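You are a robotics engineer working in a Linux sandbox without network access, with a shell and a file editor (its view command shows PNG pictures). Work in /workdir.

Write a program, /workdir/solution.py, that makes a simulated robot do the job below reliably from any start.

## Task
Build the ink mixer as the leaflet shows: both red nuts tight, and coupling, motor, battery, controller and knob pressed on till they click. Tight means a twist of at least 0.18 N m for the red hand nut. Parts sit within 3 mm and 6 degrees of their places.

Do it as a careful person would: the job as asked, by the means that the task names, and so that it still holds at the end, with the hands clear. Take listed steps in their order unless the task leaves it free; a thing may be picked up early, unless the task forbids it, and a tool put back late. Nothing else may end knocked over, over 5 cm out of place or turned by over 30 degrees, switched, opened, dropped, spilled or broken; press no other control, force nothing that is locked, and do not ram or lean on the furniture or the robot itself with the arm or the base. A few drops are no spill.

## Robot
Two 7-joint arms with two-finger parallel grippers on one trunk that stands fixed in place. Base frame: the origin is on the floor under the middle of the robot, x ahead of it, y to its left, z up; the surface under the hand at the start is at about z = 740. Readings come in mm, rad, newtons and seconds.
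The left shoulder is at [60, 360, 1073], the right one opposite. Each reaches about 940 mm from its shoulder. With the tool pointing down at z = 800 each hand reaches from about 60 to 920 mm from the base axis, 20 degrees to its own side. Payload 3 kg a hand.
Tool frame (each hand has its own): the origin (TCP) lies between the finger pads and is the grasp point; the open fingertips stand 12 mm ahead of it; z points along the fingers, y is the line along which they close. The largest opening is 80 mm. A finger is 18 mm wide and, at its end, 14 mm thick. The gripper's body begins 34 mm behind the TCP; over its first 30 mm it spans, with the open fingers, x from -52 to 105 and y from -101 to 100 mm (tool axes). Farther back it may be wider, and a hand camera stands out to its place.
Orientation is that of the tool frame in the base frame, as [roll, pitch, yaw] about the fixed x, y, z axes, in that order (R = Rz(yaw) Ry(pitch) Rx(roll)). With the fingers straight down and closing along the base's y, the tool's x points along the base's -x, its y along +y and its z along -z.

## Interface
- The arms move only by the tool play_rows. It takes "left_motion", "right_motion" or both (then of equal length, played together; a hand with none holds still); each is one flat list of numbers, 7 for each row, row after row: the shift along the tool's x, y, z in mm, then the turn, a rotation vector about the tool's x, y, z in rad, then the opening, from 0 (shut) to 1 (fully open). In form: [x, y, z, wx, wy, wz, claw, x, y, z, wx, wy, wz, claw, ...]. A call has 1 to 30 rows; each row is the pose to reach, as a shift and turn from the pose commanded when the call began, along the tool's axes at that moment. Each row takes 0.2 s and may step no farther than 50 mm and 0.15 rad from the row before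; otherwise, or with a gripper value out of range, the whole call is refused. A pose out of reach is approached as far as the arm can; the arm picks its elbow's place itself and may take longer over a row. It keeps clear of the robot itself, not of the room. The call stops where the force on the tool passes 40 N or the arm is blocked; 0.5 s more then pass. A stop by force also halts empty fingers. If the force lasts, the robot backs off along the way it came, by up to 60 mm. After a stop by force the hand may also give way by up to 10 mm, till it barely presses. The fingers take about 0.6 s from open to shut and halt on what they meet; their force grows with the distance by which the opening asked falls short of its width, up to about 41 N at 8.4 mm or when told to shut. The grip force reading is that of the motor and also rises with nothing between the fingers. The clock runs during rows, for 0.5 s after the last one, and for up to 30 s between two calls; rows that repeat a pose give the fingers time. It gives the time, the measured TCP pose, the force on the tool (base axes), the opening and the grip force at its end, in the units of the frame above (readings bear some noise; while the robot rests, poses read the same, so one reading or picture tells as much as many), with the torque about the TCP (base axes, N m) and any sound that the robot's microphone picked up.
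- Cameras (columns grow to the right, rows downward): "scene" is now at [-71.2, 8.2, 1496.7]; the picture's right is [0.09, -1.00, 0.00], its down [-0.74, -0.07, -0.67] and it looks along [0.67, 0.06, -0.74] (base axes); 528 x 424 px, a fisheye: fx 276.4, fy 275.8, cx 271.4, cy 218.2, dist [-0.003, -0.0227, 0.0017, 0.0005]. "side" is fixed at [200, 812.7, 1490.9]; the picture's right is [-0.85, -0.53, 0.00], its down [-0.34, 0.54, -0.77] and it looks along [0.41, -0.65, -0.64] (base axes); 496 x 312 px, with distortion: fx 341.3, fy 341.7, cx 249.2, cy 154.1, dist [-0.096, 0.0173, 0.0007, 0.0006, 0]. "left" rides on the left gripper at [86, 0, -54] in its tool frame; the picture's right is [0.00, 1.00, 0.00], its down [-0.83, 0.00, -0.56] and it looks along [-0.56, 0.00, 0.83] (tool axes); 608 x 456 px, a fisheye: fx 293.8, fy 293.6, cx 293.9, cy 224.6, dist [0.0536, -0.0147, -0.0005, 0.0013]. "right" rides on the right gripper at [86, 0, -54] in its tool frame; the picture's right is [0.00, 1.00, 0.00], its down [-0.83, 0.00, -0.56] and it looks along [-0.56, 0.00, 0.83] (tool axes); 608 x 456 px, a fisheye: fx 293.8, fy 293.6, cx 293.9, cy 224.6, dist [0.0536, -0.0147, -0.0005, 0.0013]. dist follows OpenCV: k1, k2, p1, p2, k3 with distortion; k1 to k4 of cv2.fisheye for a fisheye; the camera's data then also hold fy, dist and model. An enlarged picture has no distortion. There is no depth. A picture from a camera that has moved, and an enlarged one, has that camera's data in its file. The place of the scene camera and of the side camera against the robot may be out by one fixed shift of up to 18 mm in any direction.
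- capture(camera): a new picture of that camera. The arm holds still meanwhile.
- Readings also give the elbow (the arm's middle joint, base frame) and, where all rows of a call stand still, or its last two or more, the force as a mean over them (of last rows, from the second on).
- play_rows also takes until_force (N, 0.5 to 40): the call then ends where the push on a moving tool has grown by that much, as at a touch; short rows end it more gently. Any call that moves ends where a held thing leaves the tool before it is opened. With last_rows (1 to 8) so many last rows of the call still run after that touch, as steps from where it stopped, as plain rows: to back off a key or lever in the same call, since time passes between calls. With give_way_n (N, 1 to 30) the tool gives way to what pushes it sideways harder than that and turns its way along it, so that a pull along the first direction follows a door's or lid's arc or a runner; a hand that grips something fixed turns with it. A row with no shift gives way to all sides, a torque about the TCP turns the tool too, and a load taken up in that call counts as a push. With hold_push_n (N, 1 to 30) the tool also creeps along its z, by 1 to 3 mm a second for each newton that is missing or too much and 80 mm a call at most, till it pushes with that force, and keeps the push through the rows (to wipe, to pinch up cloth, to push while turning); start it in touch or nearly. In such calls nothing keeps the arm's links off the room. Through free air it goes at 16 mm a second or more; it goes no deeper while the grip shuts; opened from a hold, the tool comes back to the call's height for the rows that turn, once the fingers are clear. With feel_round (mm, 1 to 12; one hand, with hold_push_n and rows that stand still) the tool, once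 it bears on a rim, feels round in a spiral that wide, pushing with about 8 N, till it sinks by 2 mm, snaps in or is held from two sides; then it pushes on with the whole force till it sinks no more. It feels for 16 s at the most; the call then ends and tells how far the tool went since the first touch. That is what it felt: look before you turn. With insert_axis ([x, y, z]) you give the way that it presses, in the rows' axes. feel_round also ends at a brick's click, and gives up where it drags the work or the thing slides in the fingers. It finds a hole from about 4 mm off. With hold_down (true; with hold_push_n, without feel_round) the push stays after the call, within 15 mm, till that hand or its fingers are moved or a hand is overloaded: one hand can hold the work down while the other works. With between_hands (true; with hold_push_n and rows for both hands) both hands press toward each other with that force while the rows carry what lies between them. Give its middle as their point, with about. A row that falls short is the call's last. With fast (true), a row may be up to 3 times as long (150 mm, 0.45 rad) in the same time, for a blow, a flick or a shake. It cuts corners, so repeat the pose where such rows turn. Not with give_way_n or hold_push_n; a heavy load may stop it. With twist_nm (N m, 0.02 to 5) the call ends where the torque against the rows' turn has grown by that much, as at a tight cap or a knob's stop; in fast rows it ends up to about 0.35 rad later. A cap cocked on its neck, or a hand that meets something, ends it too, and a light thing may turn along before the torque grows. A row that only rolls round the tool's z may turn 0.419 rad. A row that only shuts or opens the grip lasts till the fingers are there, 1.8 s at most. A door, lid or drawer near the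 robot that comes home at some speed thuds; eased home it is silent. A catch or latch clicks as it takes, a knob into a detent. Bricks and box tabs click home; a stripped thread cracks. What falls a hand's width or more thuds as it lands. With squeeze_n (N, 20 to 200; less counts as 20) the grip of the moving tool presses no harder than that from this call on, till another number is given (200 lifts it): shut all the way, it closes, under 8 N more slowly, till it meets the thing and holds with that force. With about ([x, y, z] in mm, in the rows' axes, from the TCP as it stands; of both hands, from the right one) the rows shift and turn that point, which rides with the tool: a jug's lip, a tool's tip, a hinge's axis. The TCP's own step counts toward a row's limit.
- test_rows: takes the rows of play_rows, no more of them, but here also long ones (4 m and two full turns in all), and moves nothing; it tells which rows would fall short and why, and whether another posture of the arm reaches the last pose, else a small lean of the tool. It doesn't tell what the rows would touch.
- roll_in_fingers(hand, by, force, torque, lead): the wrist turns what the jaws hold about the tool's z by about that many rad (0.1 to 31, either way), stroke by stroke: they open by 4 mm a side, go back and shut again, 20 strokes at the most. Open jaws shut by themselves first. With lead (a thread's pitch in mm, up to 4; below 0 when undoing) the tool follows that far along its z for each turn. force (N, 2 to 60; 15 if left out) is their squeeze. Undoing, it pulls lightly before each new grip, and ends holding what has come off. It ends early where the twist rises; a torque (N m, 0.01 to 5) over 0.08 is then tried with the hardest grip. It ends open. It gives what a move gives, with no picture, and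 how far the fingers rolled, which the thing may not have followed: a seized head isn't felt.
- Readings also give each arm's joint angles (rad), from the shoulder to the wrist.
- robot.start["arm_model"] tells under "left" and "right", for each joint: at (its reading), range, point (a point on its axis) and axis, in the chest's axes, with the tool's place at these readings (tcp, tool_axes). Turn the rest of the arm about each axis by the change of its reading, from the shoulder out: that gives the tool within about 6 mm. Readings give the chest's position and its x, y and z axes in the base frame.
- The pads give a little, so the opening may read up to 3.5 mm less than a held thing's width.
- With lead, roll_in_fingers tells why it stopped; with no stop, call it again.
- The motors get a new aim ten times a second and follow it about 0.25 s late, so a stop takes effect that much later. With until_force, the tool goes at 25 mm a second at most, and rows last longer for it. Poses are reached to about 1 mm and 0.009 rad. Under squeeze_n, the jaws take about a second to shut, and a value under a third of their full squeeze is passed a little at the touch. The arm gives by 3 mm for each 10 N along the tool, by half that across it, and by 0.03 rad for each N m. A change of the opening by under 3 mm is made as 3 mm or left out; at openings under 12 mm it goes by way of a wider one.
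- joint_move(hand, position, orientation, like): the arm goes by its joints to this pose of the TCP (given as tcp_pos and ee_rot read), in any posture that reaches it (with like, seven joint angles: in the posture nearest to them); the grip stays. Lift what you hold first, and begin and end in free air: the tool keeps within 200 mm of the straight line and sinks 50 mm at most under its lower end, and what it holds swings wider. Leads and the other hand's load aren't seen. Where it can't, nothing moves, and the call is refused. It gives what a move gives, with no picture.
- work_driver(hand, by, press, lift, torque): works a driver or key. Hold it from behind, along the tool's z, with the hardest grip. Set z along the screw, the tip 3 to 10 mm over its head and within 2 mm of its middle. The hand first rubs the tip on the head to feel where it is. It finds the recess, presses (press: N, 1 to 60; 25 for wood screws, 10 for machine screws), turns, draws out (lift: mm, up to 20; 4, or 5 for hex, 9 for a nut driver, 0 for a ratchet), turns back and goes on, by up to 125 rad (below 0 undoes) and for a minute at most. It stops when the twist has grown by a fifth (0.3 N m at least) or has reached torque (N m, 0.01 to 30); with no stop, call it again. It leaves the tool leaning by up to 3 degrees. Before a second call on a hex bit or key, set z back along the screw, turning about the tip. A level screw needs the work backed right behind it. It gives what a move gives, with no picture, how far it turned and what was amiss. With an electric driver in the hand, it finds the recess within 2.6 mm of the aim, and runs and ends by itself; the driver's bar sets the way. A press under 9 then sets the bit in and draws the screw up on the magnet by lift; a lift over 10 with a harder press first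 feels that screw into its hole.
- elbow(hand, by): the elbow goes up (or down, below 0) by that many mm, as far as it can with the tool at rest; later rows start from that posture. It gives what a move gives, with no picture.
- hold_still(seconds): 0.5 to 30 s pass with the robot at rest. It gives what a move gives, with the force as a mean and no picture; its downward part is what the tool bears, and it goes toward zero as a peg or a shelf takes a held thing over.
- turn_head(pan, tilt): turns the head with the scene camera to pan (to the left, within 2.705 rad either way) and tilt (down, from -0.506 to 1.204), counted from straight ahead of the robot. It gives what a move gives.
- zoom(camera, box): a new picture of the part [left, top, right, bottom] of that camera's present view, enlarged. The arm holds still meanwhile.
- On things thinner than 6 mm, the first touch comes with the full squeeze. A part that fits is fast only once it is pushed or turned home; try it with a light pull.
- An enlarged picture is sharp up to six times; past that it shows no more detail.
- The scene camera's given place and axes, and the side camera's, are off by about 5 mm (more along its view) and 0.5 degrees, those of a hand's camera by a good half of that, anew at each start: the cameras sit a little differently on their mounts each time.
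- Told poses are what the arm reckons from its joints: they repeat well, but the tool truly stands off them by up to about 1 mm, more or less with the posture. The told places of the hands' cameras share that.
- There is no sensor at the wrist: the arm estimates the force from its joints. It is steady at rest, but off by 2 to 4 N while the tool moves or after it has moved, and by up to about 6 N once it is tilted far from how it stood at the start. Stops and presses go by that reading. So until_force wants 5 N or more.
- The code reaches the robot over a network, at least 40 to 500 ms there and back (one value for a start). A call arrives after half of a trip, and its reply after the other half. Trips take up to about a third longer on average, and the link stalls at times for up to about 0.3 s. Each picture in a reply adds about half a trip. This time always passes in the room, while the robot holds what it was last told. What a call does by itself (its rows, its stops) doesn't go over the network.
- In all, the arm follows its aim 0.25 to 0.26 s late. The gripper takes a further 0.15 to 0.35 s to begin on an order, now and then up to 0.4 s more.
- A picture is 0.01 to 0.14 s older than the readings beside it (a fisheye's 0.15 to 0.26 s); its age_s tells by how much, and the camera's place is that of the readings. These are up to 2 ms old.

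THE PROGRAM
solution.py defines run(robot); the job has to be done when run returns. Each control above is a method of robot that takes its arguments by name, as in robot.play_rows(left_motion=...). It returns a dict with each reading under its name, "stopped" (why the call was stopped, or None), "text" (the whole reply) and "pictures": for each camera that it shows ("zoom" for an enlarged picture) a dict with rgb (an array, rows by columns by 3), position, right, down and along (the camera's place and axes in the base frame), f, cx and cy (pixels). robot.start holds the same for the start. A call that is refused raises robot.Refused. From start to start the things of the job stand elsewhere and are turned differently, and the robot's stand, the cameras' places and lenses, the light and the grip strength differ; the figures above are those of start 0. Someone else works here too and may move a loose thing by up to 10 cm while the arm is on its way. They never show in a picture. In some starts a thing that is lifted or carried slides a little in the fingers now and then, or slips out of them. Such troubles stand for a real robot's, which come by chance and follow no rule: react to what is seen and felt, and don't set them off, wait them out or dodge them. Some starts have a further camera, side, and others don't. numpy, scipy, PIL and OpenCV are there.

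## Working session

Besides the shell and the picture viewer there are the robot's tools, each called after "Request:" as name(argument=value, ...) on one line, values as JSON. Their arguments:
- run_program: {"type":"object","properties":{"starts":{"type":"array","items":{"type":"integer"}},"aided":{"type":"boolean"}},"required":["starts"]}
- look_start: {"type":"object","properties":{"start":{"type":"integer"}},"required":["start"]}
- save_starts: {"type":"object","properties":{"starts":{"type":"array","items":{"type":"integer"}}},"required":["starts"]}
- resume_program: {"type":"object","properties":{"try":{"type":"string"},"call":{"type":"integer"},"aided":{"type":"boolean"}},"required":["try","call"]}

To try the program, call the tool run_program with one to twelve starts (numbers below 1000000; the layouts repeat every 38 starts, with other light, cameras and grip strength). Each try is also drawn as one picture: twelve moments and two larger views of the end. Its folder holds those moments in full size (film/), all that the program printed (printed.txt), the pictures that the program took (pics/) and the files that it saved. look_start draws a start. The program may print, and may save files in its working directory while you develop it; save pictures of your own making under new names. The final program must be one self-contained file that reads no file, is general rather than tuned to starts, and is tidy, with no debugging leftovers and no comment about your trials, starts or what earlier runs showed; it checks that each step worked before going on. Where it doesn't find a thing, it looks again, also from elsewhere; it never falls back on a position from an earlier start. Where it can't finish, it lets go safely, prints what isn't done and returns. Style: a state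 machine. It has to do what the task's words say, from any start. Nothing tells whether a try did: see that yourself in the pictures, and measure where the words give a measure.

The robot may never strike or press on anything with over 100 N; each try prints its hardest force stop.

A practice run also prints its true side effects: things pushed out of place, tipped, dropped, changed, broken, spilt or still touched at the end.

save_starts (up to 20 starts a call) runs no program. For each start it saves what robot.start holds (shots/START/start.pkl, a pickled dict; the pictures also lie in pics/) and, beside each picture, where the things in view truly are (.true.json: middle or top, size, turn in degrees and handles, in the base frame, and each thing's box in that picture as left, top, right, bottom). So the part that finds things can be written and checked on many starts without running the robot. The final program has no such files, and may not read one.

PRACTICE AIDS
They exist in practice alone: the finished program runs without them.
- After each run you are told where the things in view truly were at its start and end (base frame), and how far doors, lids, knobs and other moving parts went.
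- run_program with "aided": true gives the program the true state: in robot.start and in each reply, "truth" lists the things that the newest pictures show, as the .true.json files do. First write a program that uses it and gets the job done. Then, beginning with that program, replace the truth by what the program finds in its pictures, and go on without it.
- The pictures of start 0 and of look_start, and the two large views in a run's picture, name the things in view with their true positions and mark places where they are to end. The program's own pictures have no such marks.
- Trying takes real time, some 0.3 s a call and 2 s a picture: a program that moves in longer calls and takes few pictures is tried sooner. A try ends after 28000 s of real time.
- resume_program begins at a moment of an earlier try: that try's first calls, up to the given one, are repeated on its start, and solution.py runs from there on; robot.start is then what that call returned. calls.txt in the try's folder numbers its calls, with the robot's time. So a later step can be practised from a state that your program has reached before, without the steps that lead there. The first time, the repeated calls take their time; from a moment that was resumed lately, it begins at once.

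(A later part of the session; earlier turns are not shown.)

```bash
cd /workdir && cat src/15_parts.py src/45_scout.py
```

```text
# ------------------------------------------------------------------ the parts

class Kind:
    """A kind of part.

    tint is its colour against grey as log(r / g), log(g / b); None for a mirror.
    period is the turn about its axis that leaves it the same (0: any turn).
    rests are the ways in which it can lie, as (tilt, turn about its axis) in degrees; leans those where it is propped up.
    """

    def __init__(self, shape, tint, period=0, rests=((0, 0), (90, 0), (180, 0))):
        self.shape, self.period, self.rests = shape, np.radians(period), rests
        self.leans = tuple(product((25, 55, 125, 155), (0, 90) if period > 90 else (0,)))
        self.reversible = (180, 0) not in rests and (90, 0) in rests
        self.tint = None if tint is None else np.array(tint, np.float32)

    @cached_property
    def righting(self):
        """The lean from which it surely falls back on its foot."""
        foot = self.shape.points[self.shape.points[:, 2] < 0.1, :2]
        return min(0.62 * np.arctan2(np.abs(foot).max(0).min(), self.shape.centre[2]), 0.5)

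    def spun(self, axis, angle):
        """A turn about its middle."""
        return shift(*self.shape.centre) @ turn(axis, angle) @ shift(*-self.shape.centre)

    def angle(self, frames, other):
        """By how much poses are turned against another one, symmetry apart."""
        along = frames[..., :3, 2] @ other[:3, 2]
        tilt = np.arccos(np.clip(np.abs(along) if self.reversible else along, -1, 1))
        spin = wrap(heading(frames[..., :3, 0] @ other[:3, :3]), self.period) if self.period > 1.1 else 0
        return np.hypot(tilt, spin)

    def stances(self, rests, step):
        """Poses on the level z = 0 round the origin, whose points lie about a step apart."""
        shape, stances = self.shape, []
        for tilt, spin in rests:
            frame = turn("x", np.radians(tilt)) @ turn("z", np.radians(spin)) @ shift(*-shape.centre)
            points = place(frame, shape.points)
            period = 2 * np.pi if tilt % 180 else self.period
            count = max(1, int(np.ceil(period * 0.8 * length(points[:, :2]).max() / step)))
            stances += [shift(z=-points[:, 2].min()) @ turn("z", period * k / count) @ frame for k in range(count)]
        return np.array(stances)


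POST, HUB, LEAD = 75.0, -10.0, 1.25
GREY = (0.0, 0.0)
LEVEL = ((0, 0),)
BOX = ((0, 0), (90, 0), (90, 90), (180, 0))
KINDS = dict(
    board=Kind(Shape(Solid((340, 300), (0, 8)), spacing=8), (0.12, 0.24), 180, LEVEL),
    pegs=Kind(Shape(Solid(8, (8, 24), at=(-5.5, 25)), Solid(8, (8, 24), at=(-5.5, 100))), None),
    stand=Kind(Shape(Solid((210, 150), (0, 14), bevel=2.6), Solid(67.6, (14, 21.5), hole=57.1, at=(HUB, 0), bevel=0.2),
                     *[Solid(size, z, at=(x, 0), bevel=0.2) for x in (-POST, POST)
                       for size, z in ((9.9, (14, 109.7)), (8, (109.7, 121)), (6, (121, 123)))], spacing=3),
               (0.66, 0.51), 360, LEVEL),
    beaker=Kind(Shape(Solid(56, (1.3, 70), hole=50), Solid(53, (0, 4), seen=False), spacing=2.5), (0.02, 0.04)),
    paddle=Kind(Shape(Solid((45.4, 3.6), (0, 26)), Solid((3.6, 45.4), (0, 26)), Solid(11.9, (19.5, 115.1), bevel=0.3),
                      mouths=((0, 0, 116.3, 8.7),), spacing=2), None, 90, ((0, 0), (97, 45), (101, 0))),
    lid=Kind(Shape(Solid(58, (6.1, 15.9), hole=14.6), Solid(48, (0, 6.1), hole=14.6), spacing=2), (-1.08, 0.0)),
    spacer=Kind(Shape(Solid(23.8, (0, 88), hole=10.5), spacing=2), (0.03, 0.0), 0, ((0, 0), (90, 0))),
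    bridge=Kind(Shape(Solid((186, 32), (0, 10)), Solid((62, 152), (0, 10), at=(HUB, 0)),
                      Solid(55.2, (10, 15.5), hole=49.2, at=(HUB, 0)),
                      Solid((57, 37), (10, 17), hole=(51.2, 31.2), at=(HUB, 56)),
                      Solid((47, 37), (10, 17), hole=(41.2, 31.2), at=(HUB, -56)),
                      mouths=((-POST, 0, 10, 10.4), (POST, 0, 10, 10.4), (HUB, 0, 10, 18.4)), spacing=3),
                (-0.01, -0.07), 360, LEVEL),
    bush=Kind(Shape(Solid(27.7, (7.9, 17), hole=13), Solid(17.8, (0, 7.9), hole=13)), (0.3, 0.9), 0, ((0, 0), (60, 0), (180, 0))),
    nut=Kind(Shape(Solid(29.7, (6.1, 18), hole=8.5, lobes=(6, 2.7)), Solid(20, (0, 6.1), hole=8.5)), (1.08, 0.02), 60),
    coupling=Kind(Shape(Solid(24, (0, 12), hole=12.5), Solid(23.8, (12, 19), lobes=(6, 1.8))), (0.14, 1.17), 60),
    motor=Kind(Shape(Solid(48, (0, 32), hole=32.4, bevel=1), Solid(46, (32, 79), seen=False), Solid(38, (79, 84)),
                     *[Solid(48, z) for z in ((32, 50.1), (50.3, 55.4), (55.6, 60.7), (60.9, 66), (66.2, 79))], spacing=2.5),
               (-0.05, -0.1)),
    battery=Kind(Shape(Solid((50, 30), (0, 36), bevel=1), Solid((46, 26), (36, 40), bevel=1), spacing=2), (-0.78, 0.53), 180, BOX),
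    controller=Kind(Shape(Solid((40, 30), (0, 22), bevel=1), Solid(6.5, (22, 30.6), bevel=1.5)), (-0.43, -0.61), 180, BOX),
    knob=Kind(Shape(Solid(24, (0, 11.2), hole=6.4), Solid(23.8, (11.2, 17.8))), GREY),
)


class Grip:
    """An upright line in a part, from z[0] to z[1], on both sides of which the pads may press.

    turns are the closing directions in degrees from the part's y axis.
    """

    def __init__(self, width, z, turns=range(0, 360, 15), at=(0, 0)):
        self.width, self.z, self.turns, self.at = width, z, np.radians(turns), at


ALONG_X, ALONG_Y = (90, 270), (0, 180)
GRIPS = dict(
    beaker=[Grip(56, (0, 70))],
    paddle=[Grip(12, (32, 114))],
    lid=[Grip(58, (6, 16))],
    spacer=[Grip(24, (0, 88))],
    bridge=[Grip(62, (0, 10), ALONG_X, (HUB, y)) for y in (-30, 30)] + [Grip(32, (0, 10), ALONG_Y, (36, 0))],
    bush=[Grip(28, (8, 17))],
    nut=[Grip(28, (6, 18), range(0, 360, 60))],
    coupling=[Grip(24, (0, 19))],
    motor=[Grip(48, (0, 79))],
    battery=[Grip(50, (0, 36), ALONG_X), Grip(30, (0, 36), ALONG_Y)],
    controller=[Grip(40, (0, 22), ALONG_X), Grip(30, (0, 22), ALONG_Y)],
    knob=[Grip(24, (0, 18))],
)


class Step:
    """A step of the leaflet: a part and its seat in the stand's frame.

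    The part first meets its guide and ends in its socket. It is then left, screwed or pressed.
    drop is how far above its seat it may be let go. fast tells that it clicked or is tight,
    and shaken that it may have popped off since.
    """

    def __init__(self, name, seat, guide, socket=None, finish="leave", drop=0.0):
        self.name, self.seat, self.finish, self.drop = name, np.array(seat, float), finish, drop
        self.guide, self.socket = guide, socket or guide
        self.part, self.fast, self.shaken = Thing(name), False, False


def leaflet():
    return [Step("beaker", (HUB, 0, 14), "stand"),
            Step("paddle", (HUB, 0, 18), "beaker"),
            Step("lid", (HUB, 0, 78), "paddle", "beaker"),
            *[Step("spacer", (x, 0, 14), "stand") for x in (-POST, POST)],
            Step("bridge", (0, 0, 102), "stand"),
            Step("bush", (HUB, 0, 104), "paddle", "bridge", drop=5),
            *[Step("nut", (x, 0, 112), "stand", finish="screw") for x in (-POST, POST)],
            Step("coupling", (HUB, 0, 122), "paddle", finish="press"),
            Step("motor", (HUB, 0, 112), "bridge", finish="press"),
            Step("battery", (HUB, 56, 112), "bridge", finish="press"),
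            Step("controller", (HUB, -56, 112), "bridge", finish="press"),
            Step("knob", (HUB, -56, 134.5), "controller", finish="press")]


FINGER = Shape(Solid((18, 15), (-7, 12), at=(0, 7.5)), Solid((19, 15), (-15, -5), at=(0, 14.5)),
               Solid((21, 15), (-34, -14), at=(0, 19.5)), spacing=4)
PALM = Shape(Solid((42, 204), (-104, -34)), spacing=8)
FINGER_SKIN = np.vstack([solid.skin(5) for solid in FINGER.solids])
HAND_SKIN = np.vstack([Solid((42, 204), (-50, -34)).skin(7), Solid((42, 204), (-104, -60)).skin(16),
                       Solid((28, 34), (-100, -43), at=(-41, 0)).skin(8), Solid((48, 36), (-100, -43), at=(84, 0)).skin(8),
                       Solid((40, 34), (-104, -62), at=(40, 0)).skin(12),
                       Solid(104, (-170, -104)).skin(18), Solid(150, (-290, -170)).skin(30)])


def hand_skin(opening):
    """Points on the hand and the wrist, in the tool's frame."""
    finger = FINGER_SKIN + (0, opening / 2, 0)
    return np.vstack([HAND_SKIN, finger, finger * (1, -1, 1)])


# ------------------------------------------------------------------ looking

class Scout:
    """Takes the hand cameras round the bench, one arm at a time, and notes what they show."""

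    VIEWS = dict(left=((550, 400, 0), (600, 580, -90), (720, 620, -90), (800, 550, -135), (700, 300, -90), (750, 150, 45)),
                 right=((550, -150, 0), (600, -300, 90), (720, -300, 90), (800, -300, -45), (650, -50, -90), (650, 100, 135)))

    def __init__(self, bench, planner):
        self.bench, self.planner, self.arms = bench, planner, planner.arms

    def park(self, arm):
        if arm.misses(arm.home) > 20:
            arm.travel(arm.home, self.bench.relief())
        if arm.twisted(1.2) or arm.misses(arm.home) > 80:
            arm.unwind()

    def call_up(self, arm):
        """Gives an arm the table to itself."""
        for each in self.arms:
            if each is not arm or each.twisted(2.2):
                self.park(each)

    def survey(self, aside=(0, 0)):
        """Wide pictures of the whole table."""
        pictures = []
        for arm in self.arms:
            self.call_up(arm)
            arm.opening = WIDE
            for x, y, yaw in self.VIEWS[arm.side]:
                arm.travel(tool_at((x + aside[0], y + aside[1], TABLE + 240), np.radians(yaw), 0.25), self.bench.relief())
                pictures.append(arm.look())
        return pictures

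    def visit(self, arm, thing, earlier, distance):
        """Brings a camera to a new side of a thing."""
        self.call_up(arm)
        view = self.planner.viewpoint(arm, thing.middle, thing.points, earlier, distance, (thing,))
        if view is None:
            return False
        if not arm.travel(view, self.bench.relief(), opening=WIDE):
            self.planner.failed.append(view)
        return arm.misses(view) < 40

    def tour(self, arm, thing, count, distance, margin=None):
        """Pictures of a thing from several sides: enlarged with a margin, or wide without one."""
        pictures = []
        for _ in range(count + 1):
            if len(pictures) < count and self.visit(arm, thing, pictures, distance):
                pictures.append(arm.look() if margin is None else arm.zoom(thing.points, margin))
        return pictures

    def look_round(self, thing):
        """Wide pictures of the place round where a thing was."""
        return self.tour(self.planner.nearest(thing.middle), thing, 4, 240)

    def tune_cameras(self):
        """Calibrates each camera closely on the stand. Tells whether it was where it was thought to be."""
        stand = self.bench.stand
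        return any([self.bench.tune([stand.frame], self.tour(arm, stand, 3, 170, 0), (5, 3, 1.5, 1, 0.7)) for arm in self.arms[::-1]])

    def find_mixer(self):
        return self.bench.find_mixer(self.look_round(self.bench.stand)) or self.bench.find_mixer(self.survey())

    def locate(self, part):
        """Looks closely at a loose part till it is clear how it lies. Tells whether it is there."""
        arm, pictures, best = self.planner.nearest(part.middle), [], Fit(None)
        for _ in range(4):
            if self.visit(arm, part, pictures, 110 + part.shape.radius):
                pictures.append(arm.zoom(part.points, 22))
            if len(pictures) > 1:
                best, rival = self.bench.recognise(part, pictures)
                if best.score < 0.24:
                    part.not_at.append(part.middle)
                    return False
                part.frame = best.frame
                if best.score > 0.36 and best.evidence - rival.evidence > 8 + 0.15 * best.evidence:
                    break
        if best.score > 0.33:
            part.not_at = []
        return best.score > 0.33

    def inspect(self, arm, part):
        """Looks from two sides at the mixer round a part. Gives the part's fit, or None if the mixer isn't there."""
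        pictures, on_stand = self.tour(arm, part, 2, 120 + part.shape.radius, 40), inverse(self.bench.stand.frame) @ part.frame
        if not self.bench.track_mixer(pictures, doubted=[part]):
            return None
        part.frame = self.bench.stand.frame @ on_stand
        others, reaches = self.bench.others(part), (4, 2, 1.2, 0.7)
        straight = appraise(part.kind, upright(part.frame, part.middle), pictures, others, reaches=reaches, freedom=FLAT)
        free = max((appraise(part.kind, shift(z=height) @ part.frame, pictures, others, reaches=reaches) for height in (0, 5, 10)),
                   key=lambda each: each.evidence)
        return free if free.evidence > straight.evidence + 4 + 0.03 * straight.extent else straight
```

```bash
cd /workdir && cat src/50_job.py
```

```text
# ------------------------------------------------------------------ the job

class Builder:
    """The job as a state machine: each state does one thing and returns the next state."""

    def __init__(self, robot):
        self.link, self.steps = Link(robot), leaflet()
        self.bench = Bench([step.part for step in self.steps])
        self.planner = Planner(self.bench, [Arm(self.link, side) for side in ("left", "right")])
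        self.scout = Scout(self.bench, self.planner)
        self.step = self.move = self.arm = self.hold = self.origin = self.shun = None
        self.staging = self.drawn = self.doubtful = False
        self.tries = Counter()

    def run(self):
        state = self.survey
        while state:
            state = state()

    @property
    def part(self):
        return self.step.part

    def count(self, what):
        """Counts one more try at something for this step."""
        self.tries[self.step, what] += 1
        return self.tries[self.step, what]

    def again(self, state, limit, otherwise=None):
        """A state once more, as long as this step has tries left for it."""
        return state if self.count(state.__name__) <= limit else otherwise or self.give_up

    def seat(self, step, on="stand"):
        """The upright pose of a step's part on the stand, or on one of the parts before it."""
        thing, origin = next(((s.part, s.seat) for s in self.steps if s.name == on), (self.bench.stand, 0))
        keyed = thing if thing.kind.period > 6 else self.bench.stand
        return pose(place(thing.frame, step.seat - origin)) @ turn("z", heading(keyed.frame[:3, 0]))

    def done(self, step):
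        """Whether a step's part was last seen in its place, and is fast there if it has to be."""
        seat, part = self.seat(step, step.socket), step.part
        error = local(seat, part.middle) - part.shape.centre
        askew = part.kind.angle(part.frame, seat) if part.kind.period > 3 else lean(part.frame)
        return length(error[:2]) < 2.6 and abs(error[2]) < 2.2 and askew < 0.09 and (step.fast or step.finish == "leave")

    def on_top(self, step):
        """Whether a step's part is in its place with no later one right over it."""
        later = self.steps[self.steps.index(step) + 1:]
        return step.part.fitted and not any(each.part.fitted and (each.seat == step.seat)[:2].all() for each in later)

    # -------------------------------------------------------------- getting ready

    def survey(self):
        count = self.tries[None, "survey"]
        if not self.bench.read_survey(self.scout.survey((-40 * count, 50 * count))):
            return self.again(self.survey, 2)
        return self.next_step

    def next_step(self):
        self.listen()
        self.step = self.shun = None
        if not self.drawn:
            return self.clear_lane
        if self.doubtful:
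            return self.review
        left = [step for step in self.steps if not step.part.fitted] or [step for step in self.steps if step.shaken and self.on_top(step)]
        if not left:
            return self.finish
        self.step = left[0]
        return self.press_home if self.part.fitted else self.locate

    def in_the_way(self, points, margin):
        """The other steps whose loose parts lie near some points and may yet be moved, the nearest first."""
        near = {step: gaps(step.part.points, points).min() for step in self.steps
                if step.part in self.bench.loose() and step is not self.step and self.tries[step, "clear"] < 2}
        return sorted((step for step in near if near[step] < margin), key=near.get)

    def clear(self, step, points):
        """Turns to a step's part, to lay it down away from some points."""
        self.step, self.shun = step, points
        self.count("clear")
        return self.locate

    def clear_lane(self):
        """Takes away the parts that keep the stand from being drawn near, where that pays."""
        tool = self.planner.hook()[1]
        if tool is not None:
            lane, gain = self.planner.lane(tool)
            steps = self.in_the_way(lane, 25)
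            if steps and gain > 2 * len(steps):
                return self.clear(steps[0], lane)
        return self.draw_stand

    def draw_stand(self):
        """Slides the stand in short strides to where both arms reach it, with the fingers hooked in its ring."""
        (arm, tool), stand = self.planner.hook(), self.bench.stand
        shifts = () if tool is None else self.planner.stand_route(tool)[0]
        if len(shifts) < 4:
            return self.tune_cameras
        self.scout.call_up(arm)
        arm.travel(shift(z=120) @ tool, self.bench.relief(), opening=HOOK)
        seen = self.bench.track_mixer([arm.zoom(stand.points, 0)])
        if seen and arm.misses(shift(z=120) @ tool) < 6:
            hook = pose(place(stand.frame, RING), tool[:3, :3])
            if arm.move(shift(z=40) @ hook, GENTLE) and arm.move(hook, until_force=10):
                arm.jaws(HOOK + 8)
                arm.jaws(HOOK + 15)
                before = arm.tool
                for stride in np.diff(shifts, axis=0):
                    if not arm.move(shift(*stride[:2], (before - arm.tool)[2, 3]) @ arm.tool, pace=0.13):
                        break
                self.bench.shift_mixer(pose((arm.tool - before)[:3, 3] * (1, 1, 0)))
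                arm.jaws(HOOK)
            arm.lift(hook[2, 3] + 120 - arm.tool[2, 3], rest=2)
            seen = self.bench.track_mixer([arm.zoom(stand.points, 10)], reaches=(8, 4, 2, 1), turns=np.linspace(-0.3, 0.3, 7))
        if not seen and not self.scout.find_mixer():
            return self.give_up
        if length(place(stand.frame, RING) - tool[:3, 3] - shifts[-1]) < 30:
            return self.tune_cameras
        self.planner.failed.append(tool)
        return self.again(self.draw_stand, 2, self.tune_cameras)

    def tune_cameras(self):
        self.drawn = self.scout.tune_cameras()
        if self.drawn:
            return self.next_step
        return self.again(self.draw_stand, 4) if self.scout.find_mixer() else self.give_up

    # -------------------------------------------------------------- fetching a part

    def locate(self):
        if self.part.frame is None or not self.scout.locate(self.part):
            return self.again(self.search, 8)
        self.part.fitted = self.done(self.step)
        return self.next_step if self.part.fitted else self.again(self.plan, 14)

    def search(self):
        """Looks round the part's last place, and if that is no help, over the whole table."""
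        part, count = self.part, self.tries[self.step, "search"]
        pictures = [] if part.frame is None or count % 3 == 0 else self.scout.look_round(part)
        pictures = pictures or self.scout.survey((-25 * (count % 4), 40 * (count % 3 - 1)))
        if count == 5:
            part.not_at = []
        self.bench.review(part, pictures)
        return self.next_step

    def plan(self):
        """Finds a way to the part's seat, or else to a spot from where there will be one."""
        seat = self.seat(self.step, self.step.socket)
        self.move = self.planner.to_seat(self.step, seat) if self.shun is None else None
        self.staging = self.move is None
        if self.staging:
            self.move = self.planner.to_free_spot(self.part, seat, self.shun)
        if self.move:
            return self.pick
        return self.again(self.make_room, 4) if self.shun is None else self.next_step

    def make_room(self):
        """Turns to a loose part without which this one could be taken, or else to the nearest one on the arm's way."""
        part = self.part
        way = np.vstack([part.points, np.linspace(part.middle, self.planner.nearest(part.middle).shoulder, 30)[:11]])
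        steps = self.in_the_way(way, 130)
        for step in steps:
            frame, step.part.frame = step.part.frame, None
            move = self.planner.to_free_spot(part, self.seat(self.step))
            step.part.frame = frame
            if move:
                return self.clear(step, way)
        return self.clear(steps[0], way) if steps and self.tries[self.step, "make_room"] > 1 else self.again(self.search, 8)

    def pick(self):
        part, move = self.part, self.move
        self.arm = arm = move.arm
        self.scout.call_up(arm)
        opening = move.grip.width + 2 * PICK_GAP
        if not arm.travel(shift(z=40) @ part.frame @ move.grasp, self.bench.relief(), opening=opening):
            return self.pick_failed
        seen = fit(part.shape, part.frame, [arm.zoom(part.points)], (3, 1.5, 0.8), (5, 5, 0.3, 0.003, 0.003, 0.02),
                   self.bench.others(part))
        if seen.share < 0.4:
            return self.pick_failed
        part.frame = self.origin = seen.frame
        grasp = part.frame @ move.grasp
        if not (arm.move(shift(z=12) @ grasp, until_force=10) and arm.move(grasp, rest=1, until_force=10)):
            return self.pick_failed
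        error = inverse(arm.tool) @ grasp
        arm.jaws(0, squeeze_n=200)
        if abs(arm.width - move.grip.width + 1) > 3.5:
            arm.jaws(opening)
            return self.pick_failed
        self.hold = shift(error[0, 3], 0, error[2, 3]) @ turn("y", vector_of(error)[1]) @ inverse(move.grasp)
        if self.step.finish == "screw" and length((part.frame - self.seat(self.step))[:2, 3]) < 4:
            return self.unscrew
        arm.lift(20, pace=0.5)
        return self.set_down if self.staging else self.carry

    def pick_failed(self):
        self.planner.failed.append(self.part.frame @ self.move.grasp)
        self.arm.lift(40, pace=0.5)
        return self.locate if self.count("pick") % 2 else self.again(self.search, 8)

    def unscrew(self):
        """Takes a nut that sits badly off its post again."""
        for _ in range(5):
            if self.link.call("roll_in_fingers", hand=self.arm.side, by=-31, lead=-LEAD, force=40)["stopped"]:
                break
        self.arm.jaws(0)
        return self.carry if self.arm.lift(20, pace=0.1, until_force=15) else self.release

    # -------------------------------------------------------------- carrying a part

    @property
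    def holding(self):
        return self.arm.width > self.move.grip.width / 2

    def tool_for(self, frame):
        return frame @ inverse(self.hold)

    def bring(self, frame):
        """Carries the held part to a pose in free air. Tells whether it got there."""
        load = place(self.hold, self.part.shape.points)
        return self.holding and self.arm.travel(self.tool_for(frame), self.bench.relief(self.part), load) and self.holding

    def measure_hold(self, picture):
        """Refits the part in the fingers, where it may have slid down or swung. Tells whether it was seen there."""
        tool, part, grasp = self.arm.tool, self.part, self.move.grasp

        def refit(hold, freedom):
            return fit(part.shape, tool @ hold, [picture], (4, 2, 1, 0.7), freedom, self.bench.others(part), tool[:3, :3])

        seen, least = refit(self.hold, (1.5, 0.5, 1.5, 0.008, 0.04, 0.004)), 0.38
        if seen.share < 0.72:
            ups = tool[2, :3], (self.origin @ grasp)[2, :3]
            guesses = product(ups[:1 + (length(ups[0] - ups[1]) > 0.2)], range(0, 25, 3), (0, -0.1, 0.1, -0.2, 0.2), (0, -0.06, 0.06))
            slid = max((refit(pose(-slide * up) @ turn("yx", angles) @ inverse(grasp), (2, 1.5, 2, 0.03, 0.1, 0.004))
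                        for up, slide, *angles in guesses), key=lambda each: each.evidence)
            if slid.evidence > seen.evidence + 8 + 0.05 * slid.extent:
                seen, least = slid, 0.6
        if seen.share > least:
            self.hold = inverse(tool) @ seen.frame
        part.frame = tool @ self.hold
        return seen.share > least

    def let_go(self):
        self.part.frame = self.arm.tool @ self.hold
        self.arm.jaws(self.move.grip.width + 2 * RELEASE_GAP)
        self.hold = None
        self.arm.lift(30, pace=0.5)

    def lay(self, goal):
        """Lays the held part down by feel. Tells whether it could."""
        arm = self.arm
        if not self.bring(shift(z=25) @ goal):
            return False
        self.measure_hold(arm.zoom(place(arm.tool @ self.hold, self.part.shape.points)))
        if arm.move(self.tool_for(shift(z=5) @ goal), until_force=8):
            arm.move(self.tool_for(shift(z=-4) @ goal), pace=0.05, until_force=5)
        self.let_go()
        self.part.frame = goal
        return True

    def set_down(self):
        return self.next_step if self.lay(self.move.goal) else self.put_back

    def put_back(self):
        """Gives up this hold: the part goes back to where it lay, unless it has slipped out."""
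        if self.holding:
            self.planner.failed += [self.move.goal @ self.move.grasp] * (not self.doubtful)
            if self.lay(self.origin):
                return self.next_step
        return self.again(self.put_back, 6) if self.holding else self.dropped

    def dropped(self):
        below = self.arm.tool[:3, 3]
        self.part.frame, self.hold = shift(*below[:2], self.bench.relief(self.part).at(below)), None
        return self.again(self.search, 8)

    # -------------------------------------------------------------- fitting a part

    def goal(self, on):
        """The step's seat on a thing, turned as the held part will come."""
        seat, period = self.seat(self.step, on), self.part.kind.period
        spin = heading((inverse(seat) @ self.move.goal)[:3, 0])
        return seat @ turn("z", period * round(spin / period) if period > 3 else spin)

    def rim(self):
        """How far above its seat the part can first touch something."""
        return -self.bench.relief(self.part).grown(4).room(self.goal(self.step.guide)[None], self.part.shape.skin)[0]

    def carry(self):
        """Brings the part over its place and measures both in one picture."""
        arm, part, step = self.arm, self.part, self.step
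        heights = [self.rim() + 20]
        if step.seat[2] + heights[0] < 96:
            heights.insert(0, 135 - step.seat[2])
        for height in heights:
            if not self.bring(shift(z=height) @ self.goal(step.guide)):
                return self.put_back
            held = place(arm.tool @ self.hold, part.shape.points)
            picture = arm.zoom(np.vstack([held, held - 40 * UP]), 25)
            if not self.measure_hold(picture):
                return self.put_back
            self.listen()
            self.doubtful |= not self.bench.track_mixer([picture])
            if self.doubtful:
                return self.put_back
        if length((part.frame - shift(z=heights[-1]) @ self.goal(step.guide))[:3, 3]) > 8:
            return self.again(self.carry, 4, self.put_back)
        end = self.tool_for(shift(z=step.drop) @ self.goal(step.socket))
        return self.insert if self.planner.allows(arm, end, part, arm.width + RELEASE_GAP) else self.put_back

    def lower(self, goal, slack, feels=0):
        """Lowers the part to a goal, feeling for the way where it catches, and at least so often. Tells whether it got there."""
        arm, aim = self.arm, goal
        for felt in range(3):
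            arm.move(self.tool_for(shift(z=-1) @ aim), until_force=7)
            if felt >= feels and (arm.tool @ self.hold - goal)[2, 3] < slack:
                return True
            if felt == 2 or not self.holding:
                return False
            arm.push(10, feel_round=4)
            drift = (arm.tool @ self.hold - goal)[:2, 3]
            if length(drift) > 6:
                return False
            aim = shift(*drift) @ goal

    def insert(self):
        arm, step, rim = self.arm, self.step, self.rim()
        entry = self.goal(step.guide)
        slack = dict(leave=3 + step.drop, screw=rim - 1.5, press=rim - 2)[step.finish]
        self.listen()
        step.fast = False
        arm.move(self.tool_for(shift(z=rim + 4) @ entry), pace=0.1, rest=1, until_force=10)
        entered = step.guide == step.socket or self.lower(shift(z=rim - 14) @ entry, 3)
        if entered and self.lower(self.goal(step.socket), slack, step.finish == "screw"):
            return dict(leave=self.release, screw=self.screw, press=self.press)[step.finish]
        if not self.holding:
            return self.release
        arm.lift(max(rim + 10 - (arm.tool @ self.hold - entry)[2, 3], 10), pace=0.2)
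        return self.carry if self.count("insert") % 3 else self.put_back

    def screw(self):
        """Turns the nut till the twist tells that it is tight, asking for a little less where the pads slip."""
        for torque in (0.3, 0.3, 0.3, 0.29, 0.26, 0.23):
            stopped = self.link.call("roll_in_fingers", hand=self.arm.side, by=31, lead=LEAD, torque=torque)["stopped"]
            self.step.fast = "torque" in (stopped or "")
            if self.step.fast or not self.holding:
                break
        return self.release

    def listen(self, step=None):
        """Takes in the sounds heard so far: a click is a step's own, a pop may have been any pressed part."""
        for sound in self.link.sounds:
            if step:
                step.fast = sound != "pop"
            for each in self.steps:
                if sound == "pop" and each.finish == "press" and each.part.fitted:
                    each.shaken = self.doubtful = True
        self.link.sounds = []

    def bear_down(self):
        """Presses straight down till the part clicks, the second time harder."""
        for force in (30, 35):
            self.arm.lift(-24, pace=0.03, until_force=force)
            self.listen(self.step)
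            if self.step.fast:
                break

    def press(self):
        self.bear_down()
        return self.release

    def release(self):
        self.let_go()
        self.part.frame = self.goal(self.step.socket)
        return self.check

    def check(self):
        step, part = self.step, self.part
        found = self.scout.inspect(self.arm, part)
        if found is None:
            return self.review
        if found.share < (0.3 if step.fast else 0.4):
            part.fitted = False
            return self.locate
        part.frame, off = found.frame, (found.frame - self.seat(step, step.socket))[:3, 3]
        part.fitted = self.done(step)
        if part.fitted:
            self.doubtful |= all(each.fitted for each in self.bench.parts)
            return self.next_step
        if step.finish != "screw" and length(off[:2]) < 3 and off[2] < 10 and lean(part.frame) < 0.15:
            return self.again(self.press_home, 2, self.locate)
        return self.locate

    def press_home(self):
        """Presses on a part from above with the fingertips: lightly, unless it has to click."""
        self.step.shaken = False
        self.arm, tool = self.planner.press_point(self.part)
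        if tool is None:
            return self.next_step if self.part.fitted else self.locate
        self.scout.call_up(self.arm)
        if self.arm.travel(shift(z=8) @ tool, self.bench.relief(), opening=HOOK):
            self.arm.lift(-16, pace=0.1, until_force=8)
            if self.step.finish == "press":
                self.bear_down()
            self.arm.lift(30, pace=0.5)
        return self.check

    # -------------------------------------------------------------- ending

    def review(self):
        """Looks over the mixer. A part on top that isn't seen in its place is looked at again."""
        bench, tops = self.bench, [step.part for step in self.steps if self.on_top(step)]
        if self.count("review") > 12:
            return self.give_up
        peak = max(bench.mixer, key=lambda thing: thing.points[:, 2].max())
        pictures = self.scout.tour(self.planner.nearest(peak.middle), peak, 3, 200, 60)
        if not (bench.track_mixer(pictures) or bench.track_mixer(pictures, doubted=tops)):
            return self.review if self.scout.find_mixer() else self.give_up
        for part in tops:
            seen = appraise(part.kind, part.frame, pictures, bench.others(part), reaches=(2, 1))
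            part.fitted = seen.views < 0.8 or seen.share > 0.4 and length((seen.frame - part.frame)[:3, 3]) < 2.5
        self.doubtful = False
        return self.next_step

    def give_up(self):
        if self.hold is not None and self.holding:
            self.lay(self.origin)
        print("Not done:", ", ".join(step.name for step in self.steps if not step.part.fitted))
        return self.finish

    def finish(self):
        self.scout.call_up(None)
        return None


def run(robot):
    Builder(robot).run()
```

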